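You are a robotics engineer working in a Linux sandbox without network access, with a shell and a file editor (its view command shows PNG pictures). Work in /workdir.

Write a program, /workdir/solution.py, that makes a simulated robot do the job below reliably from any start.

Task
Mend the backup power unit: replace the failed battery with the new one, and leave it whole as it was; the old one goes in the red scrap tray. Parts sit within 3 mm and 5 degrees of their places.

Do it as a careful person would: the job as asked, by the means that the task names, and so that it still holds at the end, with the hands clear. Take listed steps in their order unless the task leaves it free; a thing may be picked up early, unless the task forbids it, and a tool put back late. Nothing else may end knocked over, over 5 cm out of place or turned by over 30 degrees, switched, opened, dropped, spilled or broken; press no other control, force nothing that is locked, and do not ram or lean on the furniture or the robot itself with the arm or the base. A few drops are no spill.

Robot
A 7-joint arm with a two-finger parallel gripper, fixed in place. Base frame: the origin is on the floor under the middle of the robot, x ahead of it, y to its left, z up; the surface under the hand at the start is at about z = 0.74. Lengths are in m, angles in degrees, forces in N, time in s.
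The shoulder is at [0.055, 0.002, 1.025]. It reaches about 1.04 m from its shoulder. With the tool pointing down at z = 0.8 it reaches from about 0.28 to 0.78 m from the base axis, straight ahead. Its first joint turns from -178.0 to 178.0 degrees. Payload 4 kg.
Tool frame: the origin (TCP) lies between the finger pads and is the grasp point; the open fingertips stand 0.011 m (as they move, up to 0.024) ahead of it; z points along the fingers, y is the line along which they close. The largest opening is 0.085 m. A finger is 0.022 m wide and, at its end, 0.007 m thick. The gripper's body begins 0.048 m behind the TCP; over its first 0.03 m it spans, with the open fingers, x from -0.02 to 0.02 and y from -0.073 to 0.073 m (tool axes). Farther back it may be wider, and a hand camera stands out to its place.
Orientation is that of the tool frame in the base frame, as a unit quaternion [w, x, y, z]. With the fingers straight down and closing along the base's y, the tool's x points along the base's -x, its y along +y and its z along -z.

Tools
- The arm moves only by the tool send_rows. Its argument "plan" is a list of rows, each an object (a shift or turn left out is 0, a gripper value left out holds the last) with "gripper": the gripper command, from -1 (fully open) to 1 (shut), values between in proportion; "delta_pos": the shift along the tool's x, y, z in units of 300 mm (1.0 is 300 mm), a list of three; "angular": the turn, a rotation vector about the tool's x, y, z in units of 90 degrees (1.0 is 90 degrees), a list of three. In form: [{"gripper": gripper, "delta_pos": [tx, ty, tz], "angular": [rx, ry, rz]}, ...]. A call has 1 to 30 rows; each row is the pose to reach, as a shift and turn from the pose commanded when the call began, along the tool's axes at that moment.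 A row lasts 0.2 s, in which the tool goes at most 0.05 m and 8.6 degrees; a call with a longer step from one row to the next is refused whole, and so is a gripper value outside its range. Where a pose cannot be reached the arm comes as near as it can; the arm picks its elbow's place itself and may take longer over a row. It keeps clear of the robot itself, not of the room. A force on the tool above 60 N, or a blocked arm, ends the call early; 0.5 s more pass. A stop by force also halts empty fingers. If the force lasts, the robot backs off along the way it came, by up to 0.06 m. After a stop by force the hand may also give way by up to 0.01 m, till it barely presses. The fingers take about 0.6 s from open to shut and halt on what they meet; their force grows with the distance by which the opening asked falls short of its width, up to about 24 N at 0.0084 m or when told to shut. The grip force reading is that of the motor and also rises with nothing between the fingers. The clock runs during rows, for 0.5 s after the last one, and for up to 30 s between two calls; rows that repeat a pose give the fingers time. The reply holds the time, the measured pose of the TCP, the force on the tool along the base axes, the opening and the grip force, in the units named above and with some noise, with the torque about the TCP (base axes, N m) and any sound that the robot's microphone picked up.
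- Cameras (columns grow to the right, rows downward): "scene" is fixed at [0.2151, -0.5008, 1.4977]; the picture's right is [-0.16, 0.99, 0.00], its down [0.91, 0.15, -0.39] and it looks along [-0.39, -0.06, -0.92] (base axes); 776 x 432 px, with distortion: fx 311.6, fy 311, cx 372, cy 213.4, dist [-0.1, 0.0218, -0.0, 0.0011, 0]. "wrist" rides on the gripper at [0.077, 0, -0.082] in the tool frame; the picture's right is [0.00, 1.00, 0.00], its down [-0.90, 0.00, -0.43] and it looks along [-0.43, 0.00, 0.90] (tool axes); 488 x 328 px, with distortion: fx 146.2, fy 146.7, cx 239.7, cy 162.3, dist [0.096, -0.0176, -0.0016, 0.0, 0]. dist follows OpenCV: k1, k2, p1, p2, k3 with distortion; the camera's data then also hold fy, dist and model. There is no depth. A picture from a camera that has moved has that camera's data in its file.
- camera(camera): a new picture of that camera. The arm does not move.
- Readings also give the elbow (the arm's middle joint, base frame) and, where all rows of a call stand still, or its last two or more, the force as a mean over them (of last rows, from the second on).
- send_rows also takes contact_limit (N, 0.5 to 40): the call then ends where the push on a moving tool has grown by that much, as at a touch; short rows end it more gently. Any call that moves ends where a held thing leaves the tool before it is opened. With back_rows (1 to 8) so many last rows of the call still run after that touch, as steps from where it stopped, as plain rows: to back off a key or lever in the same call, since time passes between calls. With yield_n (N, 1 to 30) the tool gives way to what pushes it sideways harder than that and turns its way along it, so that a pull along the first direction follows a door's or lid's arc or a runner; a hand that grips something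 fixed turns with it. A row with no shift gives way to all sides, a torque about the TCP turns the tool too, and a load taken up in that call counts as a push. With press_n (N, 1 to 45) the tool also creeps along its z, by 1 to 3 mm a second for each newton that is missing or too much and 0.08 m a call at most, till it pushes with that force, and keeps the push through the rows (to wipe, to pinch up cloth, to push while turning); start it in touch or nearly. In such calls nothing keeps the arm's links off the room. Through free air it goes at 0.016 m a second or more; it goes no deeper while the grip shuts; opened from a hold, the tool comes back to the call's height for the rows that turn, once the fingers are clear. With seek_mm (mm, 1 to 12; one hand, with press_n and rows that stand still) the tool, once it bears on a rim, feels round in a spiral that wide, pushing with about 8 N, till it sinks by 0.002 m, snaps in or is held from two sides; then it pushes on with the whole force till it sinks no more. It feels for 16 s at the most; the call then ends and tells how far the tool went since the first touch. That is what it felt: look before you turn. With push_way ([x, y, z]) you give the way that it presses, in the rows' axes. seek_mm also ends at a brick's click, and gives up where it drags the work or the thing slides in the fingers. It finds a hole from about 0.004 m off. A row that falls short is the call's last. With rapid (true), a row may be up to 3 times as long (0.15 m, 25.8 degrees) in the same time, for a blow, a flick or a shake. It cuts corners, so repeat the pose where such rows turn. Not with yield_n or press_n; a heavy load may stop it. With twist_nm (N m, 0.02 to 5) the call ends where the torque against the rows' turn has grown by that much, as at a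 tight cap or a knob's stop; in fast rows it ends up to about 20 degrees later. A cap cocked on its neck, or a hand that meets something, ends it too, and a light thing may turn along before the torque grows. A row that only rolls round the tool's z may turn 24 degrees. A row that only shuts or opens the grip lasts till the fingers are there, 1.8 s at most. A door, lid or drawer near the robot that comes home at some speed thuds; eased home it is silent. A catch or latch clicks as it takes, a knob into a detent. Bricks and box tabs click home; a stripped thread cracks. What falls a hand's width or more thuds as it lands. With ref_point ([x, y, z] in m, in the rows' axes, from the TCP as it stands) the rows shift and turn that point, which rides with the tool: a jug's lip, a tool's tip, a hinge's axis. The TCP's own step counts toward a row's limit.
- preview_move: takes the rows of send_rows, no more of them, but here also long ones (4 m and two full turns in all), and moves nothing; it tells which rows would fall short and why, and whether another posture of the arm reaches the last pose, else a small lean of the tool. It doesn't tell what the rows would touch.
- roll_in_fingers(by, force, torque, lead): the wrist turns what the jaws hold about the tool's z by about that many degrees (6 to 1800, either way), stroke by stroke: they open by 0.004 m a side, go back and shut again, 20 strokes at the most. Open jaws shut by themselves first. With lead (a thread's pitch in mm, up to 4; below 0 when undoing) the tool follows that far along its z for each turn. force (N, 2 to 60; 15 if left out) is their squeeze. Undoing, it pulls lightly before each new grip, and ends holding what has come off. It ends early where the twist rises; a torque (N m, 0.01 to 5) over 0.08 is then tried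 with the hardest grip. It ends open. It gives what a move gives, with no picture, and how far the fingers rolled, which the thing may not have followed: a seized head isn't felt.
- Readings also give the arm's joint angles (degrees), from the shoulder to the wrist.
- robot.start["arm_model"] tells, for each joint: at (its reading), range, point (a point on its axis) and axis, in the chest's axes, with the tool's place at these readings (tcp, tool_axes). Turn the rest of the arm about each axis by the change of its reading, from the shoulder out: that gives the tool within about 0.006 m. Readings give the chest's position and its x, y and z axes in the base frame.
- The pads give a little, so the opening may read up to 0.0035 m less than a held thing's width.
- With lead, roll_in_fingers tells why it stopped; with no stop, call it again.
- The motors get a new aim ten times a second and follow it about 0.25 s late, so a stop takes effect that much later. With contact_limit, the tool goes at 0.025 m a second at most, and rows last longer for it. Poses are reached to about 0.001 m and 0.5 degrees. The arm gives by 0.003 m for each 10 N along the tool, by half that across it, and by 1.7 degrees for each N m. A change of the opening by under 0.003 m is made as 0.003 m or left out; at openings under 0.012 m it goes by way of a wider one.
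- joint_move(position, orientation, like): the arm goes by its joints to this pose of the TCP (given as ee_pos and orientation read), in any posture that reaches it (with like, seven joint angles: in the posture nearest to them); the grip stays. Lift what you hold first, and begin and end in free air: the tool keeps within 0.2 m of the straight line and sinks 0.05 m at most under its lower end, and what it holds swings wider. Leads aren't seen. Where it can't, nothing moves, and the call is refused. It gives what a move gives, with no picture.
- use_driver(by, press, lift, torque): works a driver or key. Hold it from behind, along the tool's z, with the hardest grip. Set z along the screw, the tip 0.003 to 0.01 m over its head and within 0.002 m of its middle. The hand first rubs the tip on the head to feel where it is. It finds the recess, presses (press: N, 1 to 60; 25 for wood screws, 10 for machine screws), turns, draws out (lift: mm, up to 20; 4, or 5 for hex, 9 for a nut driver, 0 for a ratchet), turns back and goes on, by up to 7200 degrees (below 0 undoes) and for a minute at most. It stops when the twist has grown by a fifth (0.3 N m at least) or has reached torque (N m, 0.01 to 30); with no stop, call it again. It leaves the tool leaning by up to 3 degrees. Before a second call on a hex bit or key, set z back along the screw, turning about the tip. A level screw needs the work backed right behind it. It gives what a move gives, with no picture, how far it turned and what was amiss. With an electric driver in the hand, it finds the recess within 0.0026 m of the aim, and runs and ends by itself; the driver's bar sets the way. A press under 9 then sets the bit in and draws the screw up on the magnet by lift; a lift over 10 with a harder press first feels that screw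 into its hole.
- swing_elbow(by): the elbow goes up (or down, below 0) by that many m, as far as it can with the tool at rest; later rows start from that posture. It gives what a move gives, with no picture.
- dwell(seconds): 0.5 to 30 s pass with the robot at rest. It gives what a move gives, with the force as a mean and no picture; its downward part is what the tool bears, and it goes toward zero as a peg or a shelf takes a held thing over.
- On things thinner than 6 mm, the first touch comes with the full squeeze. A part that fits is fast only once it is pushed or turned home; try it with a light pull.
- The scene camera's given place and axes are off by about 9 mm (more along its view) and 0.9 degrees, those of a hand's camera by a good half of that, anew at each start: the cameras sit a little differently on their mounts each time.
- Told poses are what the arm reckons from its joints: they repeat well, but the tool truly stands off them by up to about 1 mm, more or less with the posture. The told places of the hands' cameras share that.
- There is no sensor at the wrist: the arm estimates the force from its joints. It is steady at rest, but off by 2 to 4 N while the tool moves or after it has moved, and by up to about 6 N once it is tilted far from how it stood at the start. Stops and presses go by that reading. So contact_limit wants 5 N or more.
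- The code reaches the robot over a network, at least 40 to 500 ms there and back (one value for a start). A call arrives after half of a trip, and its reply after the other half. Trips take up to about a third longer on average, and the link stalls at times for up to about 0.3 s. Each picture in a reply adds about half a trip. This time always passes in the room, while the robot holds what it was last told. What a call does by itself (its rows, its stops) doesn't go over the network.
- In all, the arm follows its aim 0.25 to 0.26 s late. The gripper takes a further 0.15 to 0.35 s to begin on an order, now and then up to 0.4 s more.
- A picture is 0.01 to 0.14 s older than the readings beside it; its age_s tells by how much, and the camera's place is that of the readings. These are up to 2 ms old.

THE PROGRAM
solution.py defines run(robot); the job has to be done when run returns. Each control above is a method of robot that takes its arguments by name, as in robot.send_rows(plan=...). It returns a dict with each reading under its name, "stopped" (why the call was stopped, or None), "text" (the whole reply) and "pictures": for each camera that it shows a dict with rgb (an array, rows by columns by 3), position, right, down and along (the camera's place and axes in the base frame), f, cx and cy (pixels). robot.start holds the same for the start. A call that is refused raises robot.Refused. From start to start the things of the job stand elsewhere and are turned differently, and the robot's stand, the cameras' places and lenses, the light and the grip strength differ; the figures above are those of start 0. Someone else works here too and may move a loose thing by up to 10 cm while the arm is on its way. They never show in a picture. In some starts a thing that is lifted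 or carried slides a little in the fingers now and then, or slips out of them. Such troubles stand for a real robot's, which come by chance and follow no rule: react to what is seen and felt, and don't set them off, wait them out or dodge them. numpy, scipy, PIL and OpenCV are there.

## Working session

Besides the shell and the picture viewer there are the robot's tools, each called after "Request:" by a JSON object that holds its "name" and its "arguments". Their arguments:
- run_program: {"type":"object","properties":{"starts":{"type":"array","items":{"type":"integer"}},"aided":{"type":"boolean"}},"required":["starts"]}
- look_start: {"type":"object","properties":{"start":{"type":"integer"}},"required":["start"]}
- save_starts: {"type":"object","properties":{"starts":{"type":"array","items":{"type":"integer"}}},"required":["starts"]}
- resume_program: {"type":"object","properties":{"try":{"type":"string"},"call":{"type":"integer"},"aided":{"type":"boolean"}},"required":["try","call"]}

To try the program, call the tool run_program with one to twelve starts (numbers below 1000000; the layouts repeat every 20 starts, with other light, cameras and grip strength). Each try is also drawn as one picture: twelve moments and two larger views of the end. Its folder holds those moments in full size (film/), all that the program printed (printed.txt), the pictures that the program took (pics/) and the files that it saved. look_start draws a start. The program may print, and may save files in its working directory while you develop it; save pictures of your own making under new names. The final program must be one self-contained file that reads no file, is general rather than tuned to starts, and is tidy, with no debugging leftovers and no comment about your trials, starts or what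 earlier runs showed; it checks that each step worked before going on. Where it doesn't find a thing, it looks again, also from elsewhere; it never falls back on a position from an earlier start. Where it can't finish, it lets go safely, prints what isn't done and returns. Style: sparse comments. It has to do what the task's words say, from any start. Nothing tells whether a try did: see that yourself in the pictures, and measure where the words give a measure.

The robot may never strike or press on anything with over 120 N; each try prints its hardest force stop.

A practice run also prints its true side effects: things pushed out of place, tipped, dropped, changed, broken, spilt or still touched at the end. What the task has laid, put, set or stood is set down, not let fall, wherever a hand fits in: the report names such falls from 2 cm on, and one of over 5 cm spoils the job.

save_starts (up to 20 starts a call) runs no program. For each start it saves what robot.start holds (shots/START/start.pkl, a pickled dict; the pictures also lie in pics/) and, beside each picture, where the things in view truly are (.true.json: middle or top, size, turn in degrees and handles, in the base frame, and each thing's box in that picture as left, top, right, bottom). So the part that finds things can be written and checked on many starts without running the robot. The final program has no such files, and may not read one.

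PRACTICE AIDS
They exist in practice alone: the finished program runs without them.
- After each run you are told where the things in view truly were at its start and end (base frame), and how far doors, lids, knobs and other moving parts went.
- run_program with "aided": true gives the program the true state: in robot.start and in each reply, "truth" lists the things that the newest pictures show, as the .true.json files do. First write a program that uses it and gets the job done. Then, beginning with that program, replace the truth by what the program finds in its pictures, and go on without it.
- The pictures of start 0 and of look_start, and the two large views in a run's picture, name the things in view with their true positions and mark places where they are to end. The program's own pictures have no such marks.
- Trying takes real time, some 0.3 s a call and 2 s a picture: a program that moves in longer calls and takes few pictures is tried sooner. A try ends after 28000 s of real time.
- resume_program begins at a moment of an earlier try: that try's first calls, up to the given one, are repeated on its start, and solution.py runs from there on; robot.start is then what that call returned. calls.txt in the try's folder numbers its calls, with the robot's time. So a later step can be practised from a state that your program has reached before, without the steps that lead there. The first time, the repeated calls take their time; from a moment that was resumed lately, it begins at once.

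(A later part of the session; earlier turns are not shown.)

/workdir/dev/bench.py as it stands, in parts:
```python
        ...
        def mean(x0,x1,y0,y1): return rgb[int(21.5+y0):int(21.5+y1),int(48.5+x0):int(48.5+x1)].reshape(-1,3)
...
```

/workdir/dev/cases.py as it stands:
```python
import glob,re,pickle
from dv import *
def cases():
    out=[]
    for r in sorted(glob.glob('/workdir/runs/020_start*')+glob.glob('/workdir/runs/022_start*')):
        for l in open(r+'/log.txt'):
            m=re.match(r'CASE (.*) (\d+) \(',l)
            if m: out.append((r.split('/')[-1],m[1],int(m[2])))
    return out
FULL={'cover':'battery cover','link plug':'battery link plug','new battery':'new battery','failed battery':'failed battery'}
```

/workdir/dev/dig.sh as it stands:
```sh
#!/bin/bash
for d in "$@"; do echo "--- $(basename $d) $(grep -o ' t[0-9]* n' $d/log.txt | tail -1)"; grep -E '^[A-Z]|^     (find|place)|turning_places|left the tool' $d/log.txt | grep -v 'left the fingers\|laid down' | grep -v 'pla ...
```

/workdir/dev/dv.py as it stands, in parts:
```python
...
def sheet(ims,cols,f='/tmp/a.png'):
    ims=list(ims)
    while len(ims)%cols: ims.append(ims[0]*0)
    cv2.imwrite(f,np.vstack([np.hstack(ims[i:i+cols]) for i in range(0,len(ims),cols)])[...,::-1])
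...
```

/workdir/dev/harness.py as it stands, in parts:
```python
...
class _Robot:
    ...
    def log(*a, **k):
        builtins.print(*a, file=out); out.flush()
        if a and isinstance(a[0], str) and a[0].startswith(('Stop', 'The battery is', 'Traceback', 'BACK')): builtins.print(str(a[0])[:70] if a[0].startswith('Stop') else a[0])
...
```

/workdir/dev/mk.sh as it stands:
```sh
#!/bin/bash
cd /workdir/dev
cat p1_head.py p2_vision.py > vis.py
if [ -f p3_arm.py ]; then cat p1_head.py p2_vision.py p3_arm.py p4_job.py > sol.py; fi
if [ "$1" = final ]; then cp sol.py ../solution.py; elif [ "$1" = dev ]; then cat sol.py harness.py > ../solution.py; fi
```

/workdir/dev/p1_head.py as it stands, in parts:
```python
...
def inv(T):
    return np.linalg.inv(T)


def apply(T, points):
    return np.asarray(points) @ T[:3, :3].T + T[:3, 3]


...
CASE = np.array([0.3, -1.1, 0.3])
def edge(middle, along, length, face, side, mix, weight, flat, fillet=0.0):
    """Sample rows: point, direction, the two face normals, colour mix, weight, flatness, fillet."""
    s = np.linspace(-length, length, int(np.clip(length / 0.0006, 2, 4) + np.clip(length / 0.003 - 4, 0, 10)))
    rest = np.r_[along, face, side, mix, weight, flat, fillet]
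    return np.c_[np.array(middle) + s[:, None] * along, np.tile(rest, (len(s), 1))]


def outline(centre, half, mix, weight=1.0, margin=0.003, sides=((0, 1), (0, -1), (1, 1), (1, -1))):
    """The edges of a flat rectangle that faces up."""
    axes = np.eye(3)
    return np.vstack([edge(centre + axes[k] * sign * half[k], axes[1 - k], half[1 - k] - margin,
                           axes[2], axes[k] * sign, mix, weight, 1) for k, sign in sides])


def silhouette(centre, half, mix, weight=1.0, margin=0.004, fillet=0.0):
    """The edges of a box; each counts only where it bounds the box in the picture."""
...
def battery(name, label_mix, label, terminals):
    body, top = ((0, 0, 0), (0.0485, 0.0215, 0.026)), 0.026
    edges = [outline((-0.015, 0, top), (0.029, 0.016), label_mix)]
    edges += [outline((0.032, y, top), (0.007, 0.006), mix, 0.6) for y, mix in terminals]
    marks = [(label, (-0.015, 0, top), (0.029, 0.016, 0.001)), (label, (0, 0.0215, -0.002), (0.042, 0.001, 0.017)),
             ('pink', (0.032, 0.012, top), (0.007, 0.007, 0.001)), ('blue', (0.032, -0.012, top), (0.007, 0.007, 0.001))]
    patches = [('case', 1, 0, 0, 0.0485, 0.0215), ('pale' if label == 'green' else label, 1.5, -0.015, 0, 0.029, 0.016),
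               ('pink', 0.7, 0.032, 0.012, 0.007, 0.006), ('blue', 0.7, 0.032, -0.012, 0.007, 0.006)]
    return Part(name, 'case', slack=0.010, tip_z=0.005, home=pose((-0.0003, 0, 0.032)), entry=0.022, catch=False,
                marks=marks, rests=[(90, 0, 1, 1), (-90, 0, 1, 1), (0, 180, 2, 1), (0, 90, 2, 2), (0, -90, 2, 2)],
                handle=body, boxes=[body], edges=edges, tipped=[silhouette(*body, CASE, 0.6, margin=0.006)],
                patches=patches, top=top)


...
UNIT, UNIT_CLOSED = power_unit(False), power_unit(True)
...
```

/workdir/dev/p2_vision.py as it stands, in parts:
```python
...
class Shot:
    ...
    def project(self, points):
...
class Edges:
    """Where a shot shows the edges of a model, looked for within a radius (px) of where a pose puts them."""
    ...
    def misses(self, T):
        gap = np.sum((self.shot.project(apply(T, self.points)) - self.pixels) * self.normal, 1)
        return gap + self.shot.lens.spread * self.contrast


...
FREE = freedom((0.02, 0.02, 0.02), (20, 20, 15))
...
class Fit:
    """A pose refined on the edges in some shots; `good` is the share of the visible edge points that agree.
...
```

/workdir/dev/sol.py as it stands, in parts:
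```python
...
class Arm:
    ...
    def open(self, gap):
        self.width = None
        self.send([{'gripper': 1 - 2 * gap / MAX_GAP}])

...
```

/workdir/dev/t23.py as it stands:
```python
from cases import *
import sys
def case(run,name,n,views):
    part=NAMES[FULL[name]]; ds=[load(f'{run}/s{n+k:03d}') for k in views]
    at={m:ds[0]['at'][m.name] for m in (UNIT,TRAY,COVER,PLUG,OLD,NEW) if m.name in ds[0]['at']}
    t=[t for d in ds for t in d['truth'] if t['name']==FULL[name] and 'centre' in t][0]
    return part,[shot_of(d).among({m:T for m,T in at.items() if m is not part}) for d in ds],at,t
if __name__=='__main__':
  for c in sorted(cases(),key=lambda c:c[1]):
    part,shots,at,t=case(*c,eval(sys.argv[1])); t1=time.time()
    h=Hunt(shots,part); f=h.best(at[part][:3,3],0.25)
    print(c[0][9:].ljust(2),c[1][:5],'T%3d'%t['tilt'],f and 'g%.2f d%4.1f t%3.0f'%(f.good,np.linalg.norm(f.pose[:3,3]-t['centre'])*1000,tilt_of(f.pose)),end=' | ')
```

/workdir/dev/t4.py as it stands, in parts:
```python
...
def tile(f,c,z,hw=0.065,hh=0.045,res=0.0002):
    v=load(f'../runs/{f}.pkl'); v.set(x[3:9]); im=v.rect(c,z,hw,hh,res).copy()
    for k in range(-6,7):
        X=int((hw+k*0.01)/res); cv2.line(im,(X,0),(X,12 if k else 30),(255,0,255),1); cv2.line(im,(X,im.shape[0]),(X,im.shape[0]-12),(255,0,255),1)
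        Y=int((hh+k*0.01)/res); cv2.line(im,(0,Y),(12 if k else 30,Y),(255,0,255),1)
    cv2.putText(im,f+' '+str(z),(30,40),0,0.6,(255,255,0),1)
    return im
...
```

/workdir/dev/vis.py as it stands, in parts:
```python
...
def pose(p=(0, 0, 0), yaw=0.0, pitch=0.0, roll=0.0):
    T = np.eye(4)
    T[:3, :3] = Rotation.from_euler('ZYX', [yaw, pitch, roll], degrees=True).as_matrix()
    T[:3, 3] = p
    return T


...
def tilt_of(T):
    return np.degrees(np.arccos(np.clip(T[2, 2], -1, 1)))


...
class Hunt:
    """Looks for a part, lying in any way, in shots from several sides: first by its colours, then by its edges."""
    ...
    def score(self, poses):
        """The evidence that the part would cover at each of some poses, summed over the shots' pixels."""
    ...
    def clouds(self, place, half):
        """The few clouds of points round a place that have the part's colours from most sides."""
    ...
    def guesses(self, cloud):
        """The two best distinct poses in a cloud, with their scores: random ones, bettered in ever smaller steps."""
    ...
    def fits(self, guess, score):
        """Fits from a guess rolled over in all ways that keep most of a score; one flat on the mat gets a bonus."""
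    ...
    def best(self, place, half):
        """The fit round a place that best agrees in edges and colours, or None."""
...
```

```bash
cd /workdir/dev; ./mk.sh; cat > t29.py <<'E'
from t23 import *
CS=[('023_start8','failed battery',27),('023_start9','failed battery',39),('023_start10','new battery',21),('023_start10','new battery',46),('023_start5','new battery',28)]
if __name__=='__main__':
  for c in CS:
    part,shots,at,t=case(*c,(0,1,2,3)); t1=time.time()
    h=Hunt(shots,part)
    print(c,'true',np.round(np.array(t['centre'])*1000),t['tilt'],t['yaw'], 'at',np.round(at[part][:3,3]*1000))
    for cloud in h.clouds(at[part][:3,3],0.25):
        g=h.guesses(cloud)
        for sc,G in g:
            print('  guess %.0f d%.1f tilt %.0f'%(sc,np.linalg.norm(G[:3,3]-t['centre'])*1000,tilt_of(G)), 'xz %.2f'%G[2,0])
            if sc>0.25*g[0][0] and sc>50:
              for b,f in h.fits(G,g[0][0]):
                print('      b%.1f good %.2f hits %.0f dev %.1f d%.1f tilt %.0f sc %.0f'%(b,f.good,f.hits,max(f.deviation[:2])*1000,np.linalg.norm(f.pose[:3,3]-t['centre'])*1000,tilt_of(f.pose),h.score(f.pose[None])[0]))
E
python3 t29.py; ./dig.sh ../runs/023_start8 ../runs/023_start9
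```

```text
('023_start8', 'failed battery', 27) true [ 549. -417.  802.] 53 -135.0 at [ 641. -349.  870.]
  guess 2050 d2.5 tilt 47 xz 0.30
      b0.0 good 0.38 hits 58 dev 0.3 d5.5 tilt 51 sc 1668
  guess 1732 d36.0 tilt 117 xz -0.15
      b0.0 good 0.37 hits 36 dev 0.4 d31.0 tilt 125 sc 1723
      b0.0 good 0.34 hits 22 dev 0.4 d40.3 tilt 153 sc 1776
      b0.0 good 0.40 hits 40 dev 0.4 d29.6 tilt 130 sc 1625
  guess -191 d164.5 tilt 145 xz -0.01
  guess -265 d166.5 tilt 140 xz 0.24
  guess 1721 d13.1 tilt 38 xz 0.18
      b0.0 good 0.37 hits 57 dev 0.4 d7.1 tilt 51 sc 1699
      b0.0 good 0.18 hits 15 dev 2.7 d16.7 tilt 145 sc 981
  guess 1681 d16.4 tilt 67 xz 0.00
      b0.0 good 0.38 hits 27 dev 1.0 d23.5 tilt 69 sc 1045
      b0.0 good 0.41 hits 21 dev 0.9 d16.5 tilt 116 sc 1116
      b0.0 good 0.37 hits 37 dev 0.6 d20.3 tilt 144 sc 391
      b0.0 good 0.38 hits 22 dev 0.6 d15.7 tilt 155 sc 1262
      b0.0 good 0.55 hits 36 dev 0.5 d24.9 tilt 89 sc 1544
  guess -97 d186.8 tilt 100 xz 0.66
  guess -338 d130.2 tilt 131 xz -0.68
('023_start9', 'failed battery', 39) true [ 443. -310.  802.] 51 -135.0 at [ 528. -251.  870.]
  guess -563 d149.1 tilt 72 xz -0.02
  guess -845 d141.3 tilt 91 xz 0.18
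  guess 1456 d23.9 tilt 123 xz -0.23
      b0.0 good 0.33 hits 12 dev 0.7 d31.3 tilt 106 sc 698
      b0.0 good 0.33 hits 12 dev 0.7 d31.3 tilt 74 sc 626
  guess 1162 d14.1 tilt 62 xz 0.74
      b0.0 good 0.14 hits 4 dev 2.9 d13.5 tilt 65 sc 1008
      b0.0 good 0.15 hits 4 dev 2.9 d13.5 tilt 115 sc 1082
  guess 600 d18.3 tilt 130 xz -0.31
      b0.0 good 0.27 hits 6 dev 2.7 d21.3 tilt 130 sc 387
      b0.0 good 0.49 hits 47 dev 0.5 d3.1 tilt 51 sc 722
      b0.0 good 0.13 hits 6 dev 2.7 d21.3 tilt 50 sc 298
  guess 576 d32.0 tilt 94 xz 0.21
      b0.0 good 0.22 hits 4 dev 10.3 d39.9 tilt 92 sc 359
      b0.1 good 0.19 hits 4 dev 2.0 d45.9 tilt 90 sc 114
      b0.0 good 0.66 hits 64 dev 0.3 d1.6 tilt 51 sc 736
      b0.0 good 0.22 hits 6 dev 4.1 d39.0 tilt 90 sc 387
      b0.1 good 0.13 hits 4 dev 2.0 d45.9 tilt 90 sc -47
  guess 464 d105.0 tilt 152 xz -0.05
      b0.0 good 0.29 hits 9 dev 2.0 d102.9 tilt 149 sc -100
  guess 422 d96.1 tilt 60 xz -0.65
      b0.0 good 0.13 hits 8 dev 0.9 d93.8 tilt 58 sc 221
('023_start10', 'new battery', 21) true [ 461. -415.  807.] 90 135.0 at [ 483. -416.  870.]
  guess 2442 d26.1 tilt 144 xz 0.58
      b0.0 good 0.29 hits 24 dev 0.8 d24.2 tilt 141 sc 1971
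      b0.0 good 0.34 hits 25 dev 1.0 d21.8 tilt 92 sc 1865
      b0.0 good 0.36 hits 30 dev 1.0 d24.5 tilt 92 sc 1872
      b0.0 good 0.29 hits 24 dev 0.7 d20.6 tilt 148 sc 1669
      b0.0 good 0.35 hits 35 dev 0.9 d24.9 tilt 89 sc 2560
  guess 2301 d24.3 tilt 120 xz 0.19
      b0.0 good 0.20 hits 16 dev 0.5 d27.1 tilt 114 sc 2167
      b0.0 good 0.14 hits 12 dev 0.5 d26.4 tilt 78 sc 1681
      b0.0 good 0.18 hits 15 dev 0.7 d27.7 tilt 160 sc 1455
      b0.0 good 0.18 hits 15 dev 0.7 d27.7 tilt 160 sc 1794
      b0.0 good 0.17 hits 13 dev 0.6 d25.7 tilt 146 sc 2167
      b0.0 good 0.18 hits 13 dev 0.5 d30.4 tilt 110 sc 1977
  guess 2426 d14.4 tilt 89 xz -0.30
      b0.0 good 0.33 hits 24 dev 0.7 d18.3 tilt 100 sc 2179
      b0.0 good 0.38 hits 25 dev 0.6 d20.2 tilt 152 sc 1300
      b0.0 good 0.28 hits 30 dev 0.4 d24.4 tilt 133 sc 1964
      b0.0 good 0.38 hits 25 dev 0.6 d20.2 tilt 152 sc 2003
      b0.0 good 0.27 hits 30 dev 0.5 d24.6 tilt 121 sc 1906
      b0.0 good 0.29 hits 25 dev 0.5 d18.4 tilt 80 sc 1679
  guess 2255 d5.8 tilt 138 xz 0.66
      b0.0 good 0.26 hits 21 dev 0.7 d14.4 tilt 130 sc 1790
      b0.0 good 0.30 hits 27 dev 0.5 d2.6 tilt 114 sc 1555
      b0.0 good 0.19 hits 20 dev 0.9 d20.5 tilt 81 sc 1602
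      b0.0 good 0.22 hits 21 dev 0.5 d3.5 tilt 117 sc 1642
      b0.0 good 0.62 hits 44 dev 0.4 d1.1 tilt 90 sc 2176
  guess 1629 d58.3 tilt 91 xz -0.13
      b0.0 good 0.11 hits 7 dev 2.2 d62.2 tilt 100 sc 1372
      b0.0 good 0.42 hits 25 dev 3.5 d45.4 tilt 87 sc 1736
      b0.0 good 0.23 hits 19 dev 0.7 d53.6 tilt 135 sc 1399
      b0.0 good 0.31 hits 19 dev 0.7 d45.8 tilt 179 sc 1492
      b0.0 good 0.31 hits 23 dev 2.9 d60.0 tilt 113 sc 1506
      b0.0 good 0.07 hits 6 dev 2.1 d63.3 tilt 88 sc 756
  guess 1628 d57.2 tilt 103 xz 0.06
      b0.0 good 0.25 hits 15 dev 1.0 d63.5 tilt 90 sc 946
      b0.0 good 0.32 hits 27 dev 0.7 d63.1 tilt 60 sc 1141
      b0.0 good 0.50 hits 26 dev 0.9 d58.3 tilt 170 sc 1019
      b0.0 good 0.60 hits 31 dev 0.7 d60.4 tilt 179 sc 1566
      b0.0 good 0.42 hits 23 dev 1.0 d58.3 tilt 111 sc 1429
      b0.0 good 0.34 hits 26 dev 0.7 d55.0 tilt 84 sc 1035
  guess 2204 d28.2 tilt 148 xz 0.09
      b0.0 good 0.32 hits 34 dev 0.4 d33.3 tilt 130 sc 1998
      b0.0 good 0.40 hits 30 dev 0.5 d30.2 tilt 99 sc 2052
      b0.0 good 0.39 hits 28 dev 0.6 d34.3 tilt 153 sc 1896
      b0.0 good 0.34 hits 35 dev 0.5 d35.7 tilt 128 sc 2048
      b0.0 good 0.35 hits 30 dev 0.5 d30.2 tilt 81 sc 1796
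  guess 2089 d31.5 tilt 112 xz -0.66
      b0.0 good 0.27 hits 23 dev 0.5 d33.6 tilt 107 sc 1989
      b0.0 good 0.30 hits 34 dev 0.5 d31.6 tilt 92 sc 1782
      b0.0 good 0.37 hits 38 dev 0.3 d31.4 tilt 133 sc 1416
      b0.0 good 0.22 hits 20 dev 0.7 d32.7 tilt 135 sc 1783
      b0.0 good 0.30 hits 34 dev 0.5 d31.3 tilt 89 sc 1652
('023_start10', 'new battery', 46) true [ 457. -419.  807.] 90 135.0 at [ 457. -435.  870.]
  guess 2497 d19.5 tilt 107 xz 0.40
      b0.0 good 0.40 hits 27 dev 0.6 d12.5 tilt 90 sc 2198
      b0.0 good 0.36 hits 28 dev 0.5 d12.2 tilt 88 sc 2198
      b0.0 good 0.31 hits 23 dev 0.7 d13.0 tilt 163 sc 1734
      b0.0 good 0.42 hits 26 dev 0.5 d13.9 tilt 179 sc 1554
      b0.0 good 0.33 hits 24 dev 0.7 d12.1 tilt 104 sc 1901
      b0.0 good 0.37 hits 27 dev 0.6 d12.4 tilt 90 sc 1873
  guess 2442 d25.8 tilt 123 xz 0.05
      b0.0 good 0.21 hits 24 dev 0.4 d23.8 tilt 128 sc 2227
      b0.0 good 0.14 hits 13 dev 0.5 d26.7 tilt 89 sc 2040
      b0.0 good 0.17 hits 13 dev 0.9 d26.2 tilt 160 sc 1592
      b0.0 good 0.17 hits 13 dev 0.9 d26.2 tilt 160 sc 1635
      b0.0 good 0.22 hits 24 dev 0.5 d21.0 tilt 139 sc 2249
      b0.0 good 0.13 hits 13 dev 0.7 d25.3 tilt 97 sc 1951
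  guess 1902 d34.9 tilt 126 xz -0.24
      b0.0 good 0.19 hits 19 dev 1.0 d35.2 tilt 130 sc 1802
      b0.0 good 0.26 hits 20 dev 1.2 d33.0 tilt 95 sc 1970
      b0.0 good 0.09 hits 6 dev 1.3 d31.7 tilt 165 sc 1340
      b0.0 good 0.09 hits 6 dev 1.3 d31.7 tilt 165 sc 1646
      b0.0 good 0.15 hits 15 dev 0.9 d40.8 tilt 141 sc 1736
      b0.0 good 0.09 hits 8 dev 1.8 d34.7 tilt 92 sc 1624
  guess 1900 d39.4 tilt 130 xz 0.04
      b0.0 good 0.49 hits 32 dev 0.7 d51.6 tilt 90 sc 1641
      b0.0 good 0.35 hits 28 dev 0.6 d42.5 tilt 79 sc 1631
      b0.0 good 0.39 hits 26 dev 0.9 d44.3 tilt 159 sc 1558
      b0.0 good 0.39 hits 26 dev 0.9 d44.3 tilt 159 sc 1292
      b0.0 good 0.55 hits 37 dev 0.8 d47.5 tilt 152 sc 1729
      b0.0 good 0.41 hits 28 dev 0.6 d42.5 tilt 101 sc 1830
  guess 2372 d11.9 tilt 99 xz -0.21
      b0.0 good 0.34 hits 24 dev 0.6 d17.4 tilt 98 sc 2274
      b0.0 good 0.44 hits 47 dev 0.3 d20.9 tilt 137 sc 1872
      b0.0 good 0.33 hits 22 dev 0.8 d16.8 tilt 160 sc 1821
      b0.0 good 0.46 hits 50 dev 0.3 d23.4 tilt 129 sc 1970
      b0.0 good 0.26 hits 23 dev 0.6 d17.4 tilt 82 sc 1785
  guess 2144 d23.1 tilt 110 xz -0.19
      b0.0 good 0.18 hits 14 dev 0.9 d26.8 tilt 114 sc 2133
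      b0.0 good 0.13 hits 12 dev 0.8 d24.1 tilt 143 sc 1887
      b0.0 good 0.14 hits 14 dev 0.8 d25.6 tilt 147 sc 2037
      b0.0 good 0.18 hits 17 dev 0.6 d25.0 tilt 126 sc 2077
  guess 1209 d127.0 tilt 128 xz 0.02
      b0.0 good 0.28 hits 27 dev 2.3 d140.9 tilt 137 sc 847
      b0.0 good 0.32 hits 21 dev 4.7 d122.2 tilt 80 sc 1054
      b0.1 good 0.40 hits 22 dev 0.8 d133.8 tilt 90 sc 1046
      b0.0 good 0.29 hits 20 dev 2.3 d126.8 tilt 166 sc 853
      b0.1 good 0.32 hits 17 dev 0.9 d125.8 tilt 180 sc 854
      b0.0 good 0.20 hits 19 dev 1.7 d117.7 tilt 133 sc 1078
      b0.0 good 0.32 hits 25 dev 1.7 d132.0 tilt 89 sc 747
      b0.1 good 0.33 hits 26 dev 0.9 d133.8 tilt 90 sc 745
  guess 1154 d115.8 tilt 126 xz 0.22
      b0.0 good 0.17 hits 17 dev 1.1 d112.4 tilt 134 sc 1077
      b0.0 good 0.25 hits 18 dev 2.1 d108.1 tilt 168 sc 741
      b0.0 good 0.16 hits 14 dev 1.7 d115.2 tilt 128 sc 1095
      b0.0 good 0.33 hits 22 dev 1.4 d114.7 tilt 80 sc 1050
      b0.0 good 0.15 hits 27 dev 0.7 d111.0 tilt 47 sc 535
('023_start5', 'new battery', 28) true [ 317. -368.  772.] 0 -144.0 at [ 403. -348.  870.]
  guess 2115 d65.3 tilt 98 xz 0.33
      b0.0 good 0.36 hits 20 dev 1.0 d64.3 tilt 94 sc 1560
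      b0.0 good 0.26 hits 20 dev 0.8 d73.2 tilt 144 sc 1412
      b0.0 good 0.52 hits 26 dev 0.8 d64.0 tilt 172 sc 1633
      b0.1 good 0.43 hits 21 dev 0.8 d61.7 tilt 180 sc 1515
      b0.0 good 0.22 hits 19 dev 0.6 d67.1 tilt 128 sc 1294
      b0.0 good 0.30 hits 19 dev 0.8 d64.3 tilt 86 sc 1416
  guess 1994 d66.9 tilt 166 xz 0.20
      b0.0 good 0.37 hits 21 dev 1.3 d55.7 tilt 162 sc 1020
      b0.1 good 0.43 hits 21 dev 0.8 d61.7 tilt 180 sc 1506
      b0.0 good 0.31 hits 25 dev 0.6 d63.7 tilt 122 sc 1229
      b0.0 good 0.27 hits 22 dev 1.0 d55.9 tilt 79 sc 1098
      b0.1 good 0.39 hits 19 dev 0.8 d55.6 tilt 90 sc 1081
      b0.0 good 0.37 hits 21 dev 1.3 d55.7 tilt 162 sc 693
      b0.1 good 0.43 hits 21 dev 0.8 d61.7 tilt 180 sc 1261
      b0.0 good 0.29 hits 22 dev 0.7 d63.9 tilt 136 sc 1169
      b0.0 good 0.35 hits 21 dev 1.4 d55.6 tilt 109 sc 833
  guess 1741 d75.2 tilt 140 xz -0.47
      b0.0 good 0.27 hits 26 dev 1.0 d72.4 tilt 149 sc 1341
  guess 1728 d96.4 tilt 122 xz -0.69
      b0.0 good 0.11 hits 9 dev 0.8 d97.2 tilt 120 sc 1612
      b0.0 good 0.17 hits 17 dev 0.8 d103.4 tilt 79 sc 889
      b0.0 good 0.24 hits 23 dev 0.6 d101.4 tilt 136 sc 1565
      b0.0 good 0.18 hits 16 dev 0.8 d96.8 tilt 102 sc 1392
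  guess 1798 d184.4 tilt 113 xz 0.02
      b0.0 good 0.16 hits 6 dev 20.0 d188.7 tilt 106 sc 1270
      b0.1 good 0.30 hits 14 dev 0.7 d178.5 tilt 90 sc 1323
      b0.0 good 0.17 hits 20 dev 5.3 d193.0 tilt 36 sc -47
      b0.0 good 0.34 hits 20 dev 20.0 d190.0 tilt 137 sc 1378
      b0.0 good 0.50 hits 23 dev 20.0 d188.1 tilt 148 sc 1364
      b0.0 good 0.36 hits 16 dev 20.0 d187.8 tilt 144 sc 1015
  guess 1536 d212.9 tilt 151 xz 0.08
      b0.0 good 0.35 hits 16 dev 4.9 d212.3 tilt 139 sc 1029
      b0.0 good 0.62 hits 15 dev 5.0 d220.2 tilt 102 sc 581
      b0.1 good 0.43 hits 22 dev 16.9 d215.4 tilt 90 sc 1103
      b0.0 good 0.41 hits 15 dev 20.0 d216.5 tilt 165 sc 1244
      b0.1 good 0.14 hits 4 dev 18.1 d209.6 tilt 180 sc 952
      b0.0 good 0.34 hits 11 dev 4.5 d215.6 tilt 116 sc 838
      b0.0 good 0.23 hits 28 dev 19.9 d217.8 tilt 38 sc 663
  guess 286 d14.6 tilt 127 xz -0.34
      b0.0 good 0.41 hits 29 dev 0.6 d11.0 tilt 116 sc 215
      b0.0 good 0.83 hits 55 dev 0.4 d3.2 tilt 175 sc 879
      b0.1 good 0.89 hits 59 dev 0.3 d1.7 tilt 180 sc 988
      b0.0 good 0.68 hits 47 dev 0.4 d7.3 tilt 82 sc 497
      b0.1 good 0.57 hits 39 dev 0.3 d5.5 tilt 90 sc 105
      b0.0 good 0.26 hits 48 dev 0.4 d18.8 tilt 58 sc 36
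      b0.0 good 1.00 hits 169 dev 0.5 d1.6 tilt 0 sc 1760
      b0.1 good 0.99 hits 169 dev 0.1 d1.7 tilt 0 sc 1743
  guess 174 d26.5 tilt 0 xz -0.00
      b0.0 good 0.56 hits 94 dev 0.7 d11.6 tilt 0 sc 669
      b0.1 good 0.99 hits 169 dev 0.1 d1.7 tilt 0 sc 1743
--- 023_start8  t333 n
DROP cover (12 18 90 y179 t0) tilt 0 shot 11
find cover True 6.3s good 0.68/116 (10 17 90 y-0 t0) t0 true (12 18 90 y179 t0) T0 d2.0
DROP failed (-4 2 56 y0 t0) tilt 53 shot 26
find failed False 8.6s  (109 -13 124 y-0 t0) t0 true (-4 2 56 y0 t0) T53 d133 !!!
find failed False 8.4s  (109 -13 124 y-0 t0) t0 true (-4 2 56 y0 t0) T53 d133 !!!
find failed False 8.4s  (109 -13 124 y-0 t0) t0 true (-4 2 56 y0 t0) T53 d133 !!!
find failed False 8.4s  (109 -13 124 y-0 t0) t0 true (-4 2 56 y0 t0) T53 d133 !!!
find failed False 8.7s  (109 -13 124 y-0 t0) t0 true (-4 2 56 y0 t0) T53 d133 !!!
find failed False 8.6s  (109 -13 124 y-0 t0) t0 true (-4 2 56 y0 t0) T53 d133 !!!
find failed False 8.5s  (109 -13 124 y-0 t0) t0 true (-4 2 56 y0 t0) T53 d133 !!!
find failed False 9.5s  (109 -13 124 y-0 t0) t0 true (-4 2 56 y0 t0) T53 d133 !!!
Stopped: the failed is nowhere to be seen. Not done: put the failed battery in the tray; put the new battery in; put the plug back; put the cover back
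--- 023_start9  t350 n
DROP plug (-4 -6 64 y-70 t0) tilt 13 shot 14
find plug True 2.1s good 0.81/76 (-3 -7 63 y-69 t12) t12 true (-4 -6 64 y-70 t0) T13 d0.8
DROP failed (-5 2 56 y0 t0) tilt 51 shot 26
find failed False 8.5s  (96 -15 124 y-0 t0) t0 true (-5 2 56 y0 t0) T51 d124 !!!
find failed False 8.3s  (96 -15 124 y-0 t0) t0 true (-5 2 56 y0 t0) T51 d124 !!!
find failed False 8.2s  (96 -15 124 y-0 t0) t0 true (-5 2 56 y0 t0) T51 d124 !!!
find failed True 8.2s good 0.66/64 (-4 1 55 y-10 t51) t51 true (-5 2 56 y0 t0) T51 d1.6
find failed False 8.7s  (-4 1 55 y-10 t51) t51 true (-5 2 56 y0 t0) T51 d1.6
find failed True 8.8s good 0.60/23 (9 14 65 y-9 t51) t51 true (-5 2 56 y0 t0) T51 d21 !!!
find failed False 9.2s  (9 14 65 y-9 t51) t51 true (-5 2 56 y0 t0) T51 d21 !!!
find failed False 9.1s  (9 14 65 y-9 t51) t51 true (-5 2 56 y0 t0) T51 d21 !!!
find failed False 9.1s  (9 14 65 y-9 t51) t51 true (-5 2 56 y0 t0) T51 d21 !!!
find failed False 9.6s  (9 14 65 y-9 t51) t51 true (-5 2 56 y0 t0) T51 d21 !!!
Stopped: the failed is nowhere to be seen. Not done: put the failed battery in the tray; put the new battery in; put the plug back; put the cover back
```

```bash
cd /workdir/dev; cat > t30.py <<'E'
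from t23 import *
from multiprocessing import Pool
def cases2():
    out=[(c,(0,1,3,4)) for c in cases() if c[0].startswith('020')]
    for r in sorted(glob.glob('/workdir/runs/02[2-9]_start*')+glob.glob('/workdir/runs/03*_start*')):
        if not glob.glob(r+'/log.txt'): continue
        n=0; seen={}
        for l in open(r+'/log.txt'):
            m=re.match(r'  #\d+ shot (\d+)',l)
            if m: n=int(m[1])
            m=re.match(r'     find (.*?) (True|False).*true (\(.*?\)) T(\d+)',l)
            if m:
                key=(m[1],tuple(np.round(np.array([float(x) for x in re.findall(r'-?[\d.]+',m[3])][:3])/4)))
                seen[key]=seen.get(key,0)+1
                if seen[key]<=2: out.append(((r.split('/')[-1],m[1],n-3),(0,1,2,3)))
    return out
def one(a):
    c,v=a
    try: part,shots,at,t=case(*c,v)
    except IndexError: return None
    t1=time.process_time()
    h=Hunt(shots,part); f=h.best(at[part][:3,3] if part in at else t['centre'],0.25)
    d=f and np.linalg.norm(f.pose[:3,3]-t['centre'])*1000
    ok=bool(f) and d<4 and abs(tilt_of(f.pose)-t['tilt'])<10
    return ok,'%s/%s#%d %s T%d '%(c[0][:3],c[0][9:],c[2],c[1][:4],t['tilt'])+(f and 'g%.2f h%d d%.1f t%.0f'%(f.good,f.hits,d,tilt_of(f.pose)) or 'None'),time.process_time()-t1,f and f.good
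if __name__=='__main__':
    cs=[c for c in cases2() if len(sys.argv)<2 or sys.argv[1] in c[0][1]]
    with Pool(2) as p: res=[r for r in p.map(one,cs,1) if r]
    print(sum(r[0] for r in res),'/',len(res),'time %.1f'%np.mean([r[2] for r in res]))
    print('BAD',' | '.join(r[1] for r in res if not r[0]))
    print('LOW',' | '.join(r[1] for r in res if r[0] and r[3]<0.72))
E
export OMP_NUM_THREADS=1 OPENBLAS_NUM_THREADS=1; time python3 t30.py battery
```

```text
16 / 24 time 11.9
BAD 023/10#46 new  T90 None | 023/10#50 new  T90 g0.64 h39 d60.7 t89 | 023/10#54 new  T90 None | 023/5#28 new  T0 None | 023/8#27 fail T53 None | 023/8#31 fail T53 None | 023/9#27 fail T51 None | 023/9#31 fail T51 None
LOW 020/6#21 new  T90 g0.71 h37 d0.6 t90 | 023/10#21 new  T90 g0.62 h43 d1.1 t90 | 023/10#58 new  T90 g0.61 h45 d1.7 t90
real	2m39.240s
user	4m35.979s
sys	0m16.408s
```

```bash
cd /workdir/dev; cp p1_head.py p1_head.v5; cp p2_vision.py p2_vision.v5; cp p4_job.py p4_job.v5
python3 - <<'E'
import re
s=open('p1_head.py').read()
s=s.replace('''def outline(centre, half, mix, weight=1.0, margin=0.003, sides=((0, 1), (0, -1), (1, 1), (1, -1))):
    """The edges of a flat rectangle that faces up."""
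    axes = np.eye(3)
    return np.vstack([edge(centre + axes[k] * sign * half[k], axes[1 - k], half[1 - k] - margin,
                           axes[2], axes[k] * sign, mix, weight, 1) for k, sign in sides])
''','''def outline(centre, half, mix, weight=1.0, margin=0.003, axes=np.eye(3)):
    """The edges of a flat rectangle that faces along the last of some axes."""
    return np.vstack([edge(centre + axes[k] * sign * half[k], axes[1 - k], half[1 - k] - margin,
                           axes[2], axes[k] * sign, mix, weight, 1) for k in (0, 1) for sign in (1, -1)])
''')
s=s.replace('''edges=edges, tipped=[silhouette(*body, CASE, 0.6, margin=0.006)],''','''edges=edges, tipped=[silhouette(*body, CASE, 0.6, margin=0.006),
                outline((0, 0.0215, -0.002), (0.042, 0.017), label_mix, axes=np.eye(3)[[0, 2, 1]])],''')
open('p1_head.py','w').write(s)
E
./mk.sh; cat > t31.py <<'E'
from t23 import *
def show(s,m,T,w=70,h=50,sc=3,radius=1.5):
    im=cv2.resize(np.clip(s.rgb*1.3,0,255).astype(np.uint8),None,fx=sc,fy=sc,interpolation=cv2.INTER_CUBIC)
    e=Edges(s,m,T,radius); r=e.misses(T)
    for p,q,k in zip(e.pixels,s.project(apply(T,e.points)),r):
        cv2.circle(im,tuple(np.round((q+.5)*sc-.5).astype(int)),1,(0,255,0) if abs(k)<0.9 else (255,0,0),-1)
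    c=(np.clip(s.project(T[:3,3]),0,(487,327))*sc).astype(int)
    return np.pad(im,((h*sc,h*sc),(w*sc,w*sc),(0,0)))[c[1]:c[1]+2*h*sc,c[0]:c[0]+2*w*sc]
def best_near(part,shots,t):
    out=[]
    for yaw in range(0,360,90):
      for roll in range(0,360,90):
        for pitch,rl in ((t['tilt'],0),(-t['tilt'],0),(0,t['tilt']),(0,-t['tilt'])):
            if roll and t['tilt']!=90: continue
            T=pose(t['centre'],t['yaw']+yaw,pitch,rl)@pose(roll=roll)
            f=Fit(shots,part,T,FREE)
            if np.linalg.norm(f.pose[:3,3]-t['centre'])<0.005: out.append((f.hits,f))
    return max(out,key=lambda o:o[0])[1]
if __name__=='__main__':
  ims=[]
  for c in [('023_start8','failed battery',27),('023_start9','failed battery',27),('023_start10','new battery',46)]:
    part,shots,at,t=case(*c,(0,1,2,3))
    f=best_near(part,shots,t); print(c,f.good,f.hits,(f.pose[:3,3]-t['centre'])*1000,tilt_of(f.pose),Hunt(shots,part).score(f.pose[None]))
    print(np.round(inv(at[UNIT])@f.pose,3))
    ims+=[show(s,part,f.pose) for s in shots]
  sheet(ims,4)
E
python3 t31.py
```

```text
('023_start8', 'failed battery', 27) 0.10472213299068424 19.560000000000002 [2.25 2.01 1.8 ] 75.60813328876914 [-1087.51]
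[[-0.17  0.23 -0.96 -0.  ]
 [-0.98 -0.14  0.14  0.  ]
 [-0.1   0.96  0.25  0.06]
 [ 0.    0.    0.    1.  ]]
('023_start9', 'failed battery', 27) 0.37978038621734206 60.180000000000014 [-0.02  0.43 -1.72] 50.888035032256255 [1574.25]
[[ 0.92  0.28 -0.27 -0.01]
 [ 0.01  0.69  0.73  0.  ]
 [ 0.39 -0.67  0.63  0.05]
 [ 0.    0.    0.    1.  ]]Traceback (most recent call last):
  File "/workdir/dev/t31.py", line 23, in <module>
    f=best_near(part,shots,t); print(c,f.good,f.hits,(f.pose[:3,3]-t['centre'])*1000,tilt_of(f.pose),Hunt(shots,part).score(f.pose[None]))
  File "/workdir/dev/t31.py", line 18, in best_near
    return max(out,key=lambda o:o[0])[1]
           ~~~^^^^^^^^^^^^^^^^^^^^^^^
ValueError: max() iterable argument is empty
```

View /tmp/a.png

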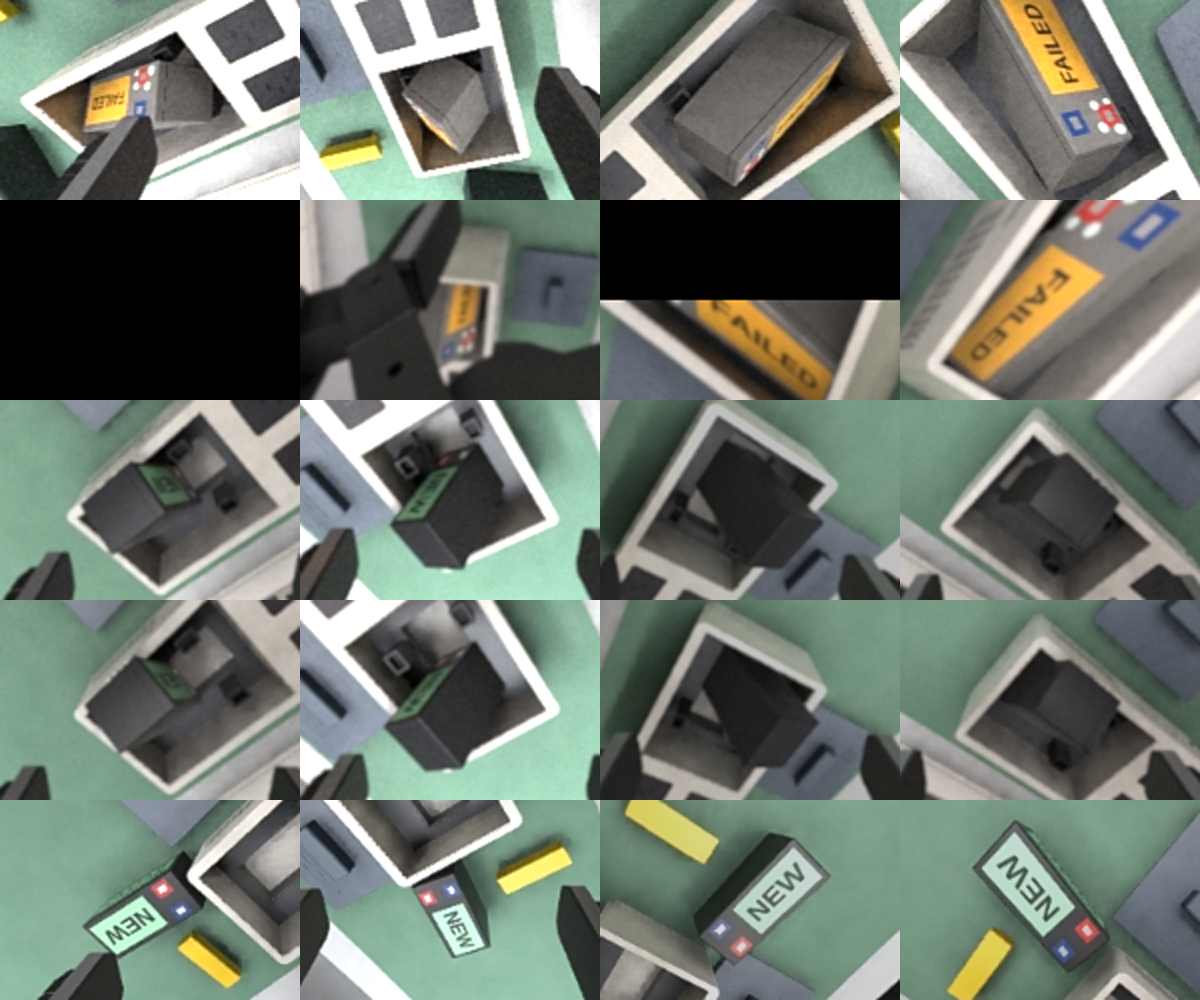

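```bash
cd /workdir/dev; python3 - <<'E'
s=open('t31.py').read()
a=s.index('def best_near'); b=s.index("if __name__")
s=s[:a]+'''def best_near(part,shots,t):
    R=Rotation.random(60000,random_state=1).as_matrix(); R=R[abs(np.degrees(np.arccos(R[:,2,2]))-t['tilt'])<3][:3000]
    P=np.tile(np.eye(4),(len(R),1,1)); P[:,:3,:3]=R; P[:,:3,3]=t['centre']
    h=Hunt(shots,part); P=P[np.argsort(-h.score(P))[:30]]
    out=[]
    for T in P:
        f=Fit(shots,part,T,FREE)
        if np.linalg.norm(f.pose[:3,3]-t['centre'])<0.005: out.append((f.hits,f))
    return max(out,key=lambda o:o[0])[1]
'''+s[b:]
s=s.replace("('023_start9','failed battery',27)","('023_start9','failed battery',39)")
open('t31.py','w').write(s)
E
python3 t31.py
```

```text
('023_start8', 'failed battery', 27) 0.3792966684294026 57.38000000000001 [-1.3  -1.36 -4.49] 51.446799728341766 [1713.04]
[[ 0.93  0.29 -0.25 -0.01]
 [-0.01  0.67  0.74  0.  ]
 [ 0.38 -0.68  0.62  0.05]
 [ 0.    0.    0.    1.  ]]
('023_start9', 'failed battery', 39) 0.6584362139917694 64.0 [ 1.58  0.29 -0.23] 51.05916003209232 [726.78]
[[ 0.92  0.29 -0.27 -0.  ]
 [-0.    0.68  0.73  0.  ]
 [ 0.39 -0.67  0.63  0.06]
 [ 0.    0.    0.    1.  ]]
('023_start10', 'new battery', 46) 0.6083916083916087 31.320000000000014 [-0.76 -0.63 -0.84] 89.93734653368674 [2066.54]
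[[-0.    0.    1.   -0.02]
 [-0.47  0.88 -0.    0.01]
 [-0.88 -0.47  0.    0.06]
 [ 0.    0.    0.    1.  ]]
```

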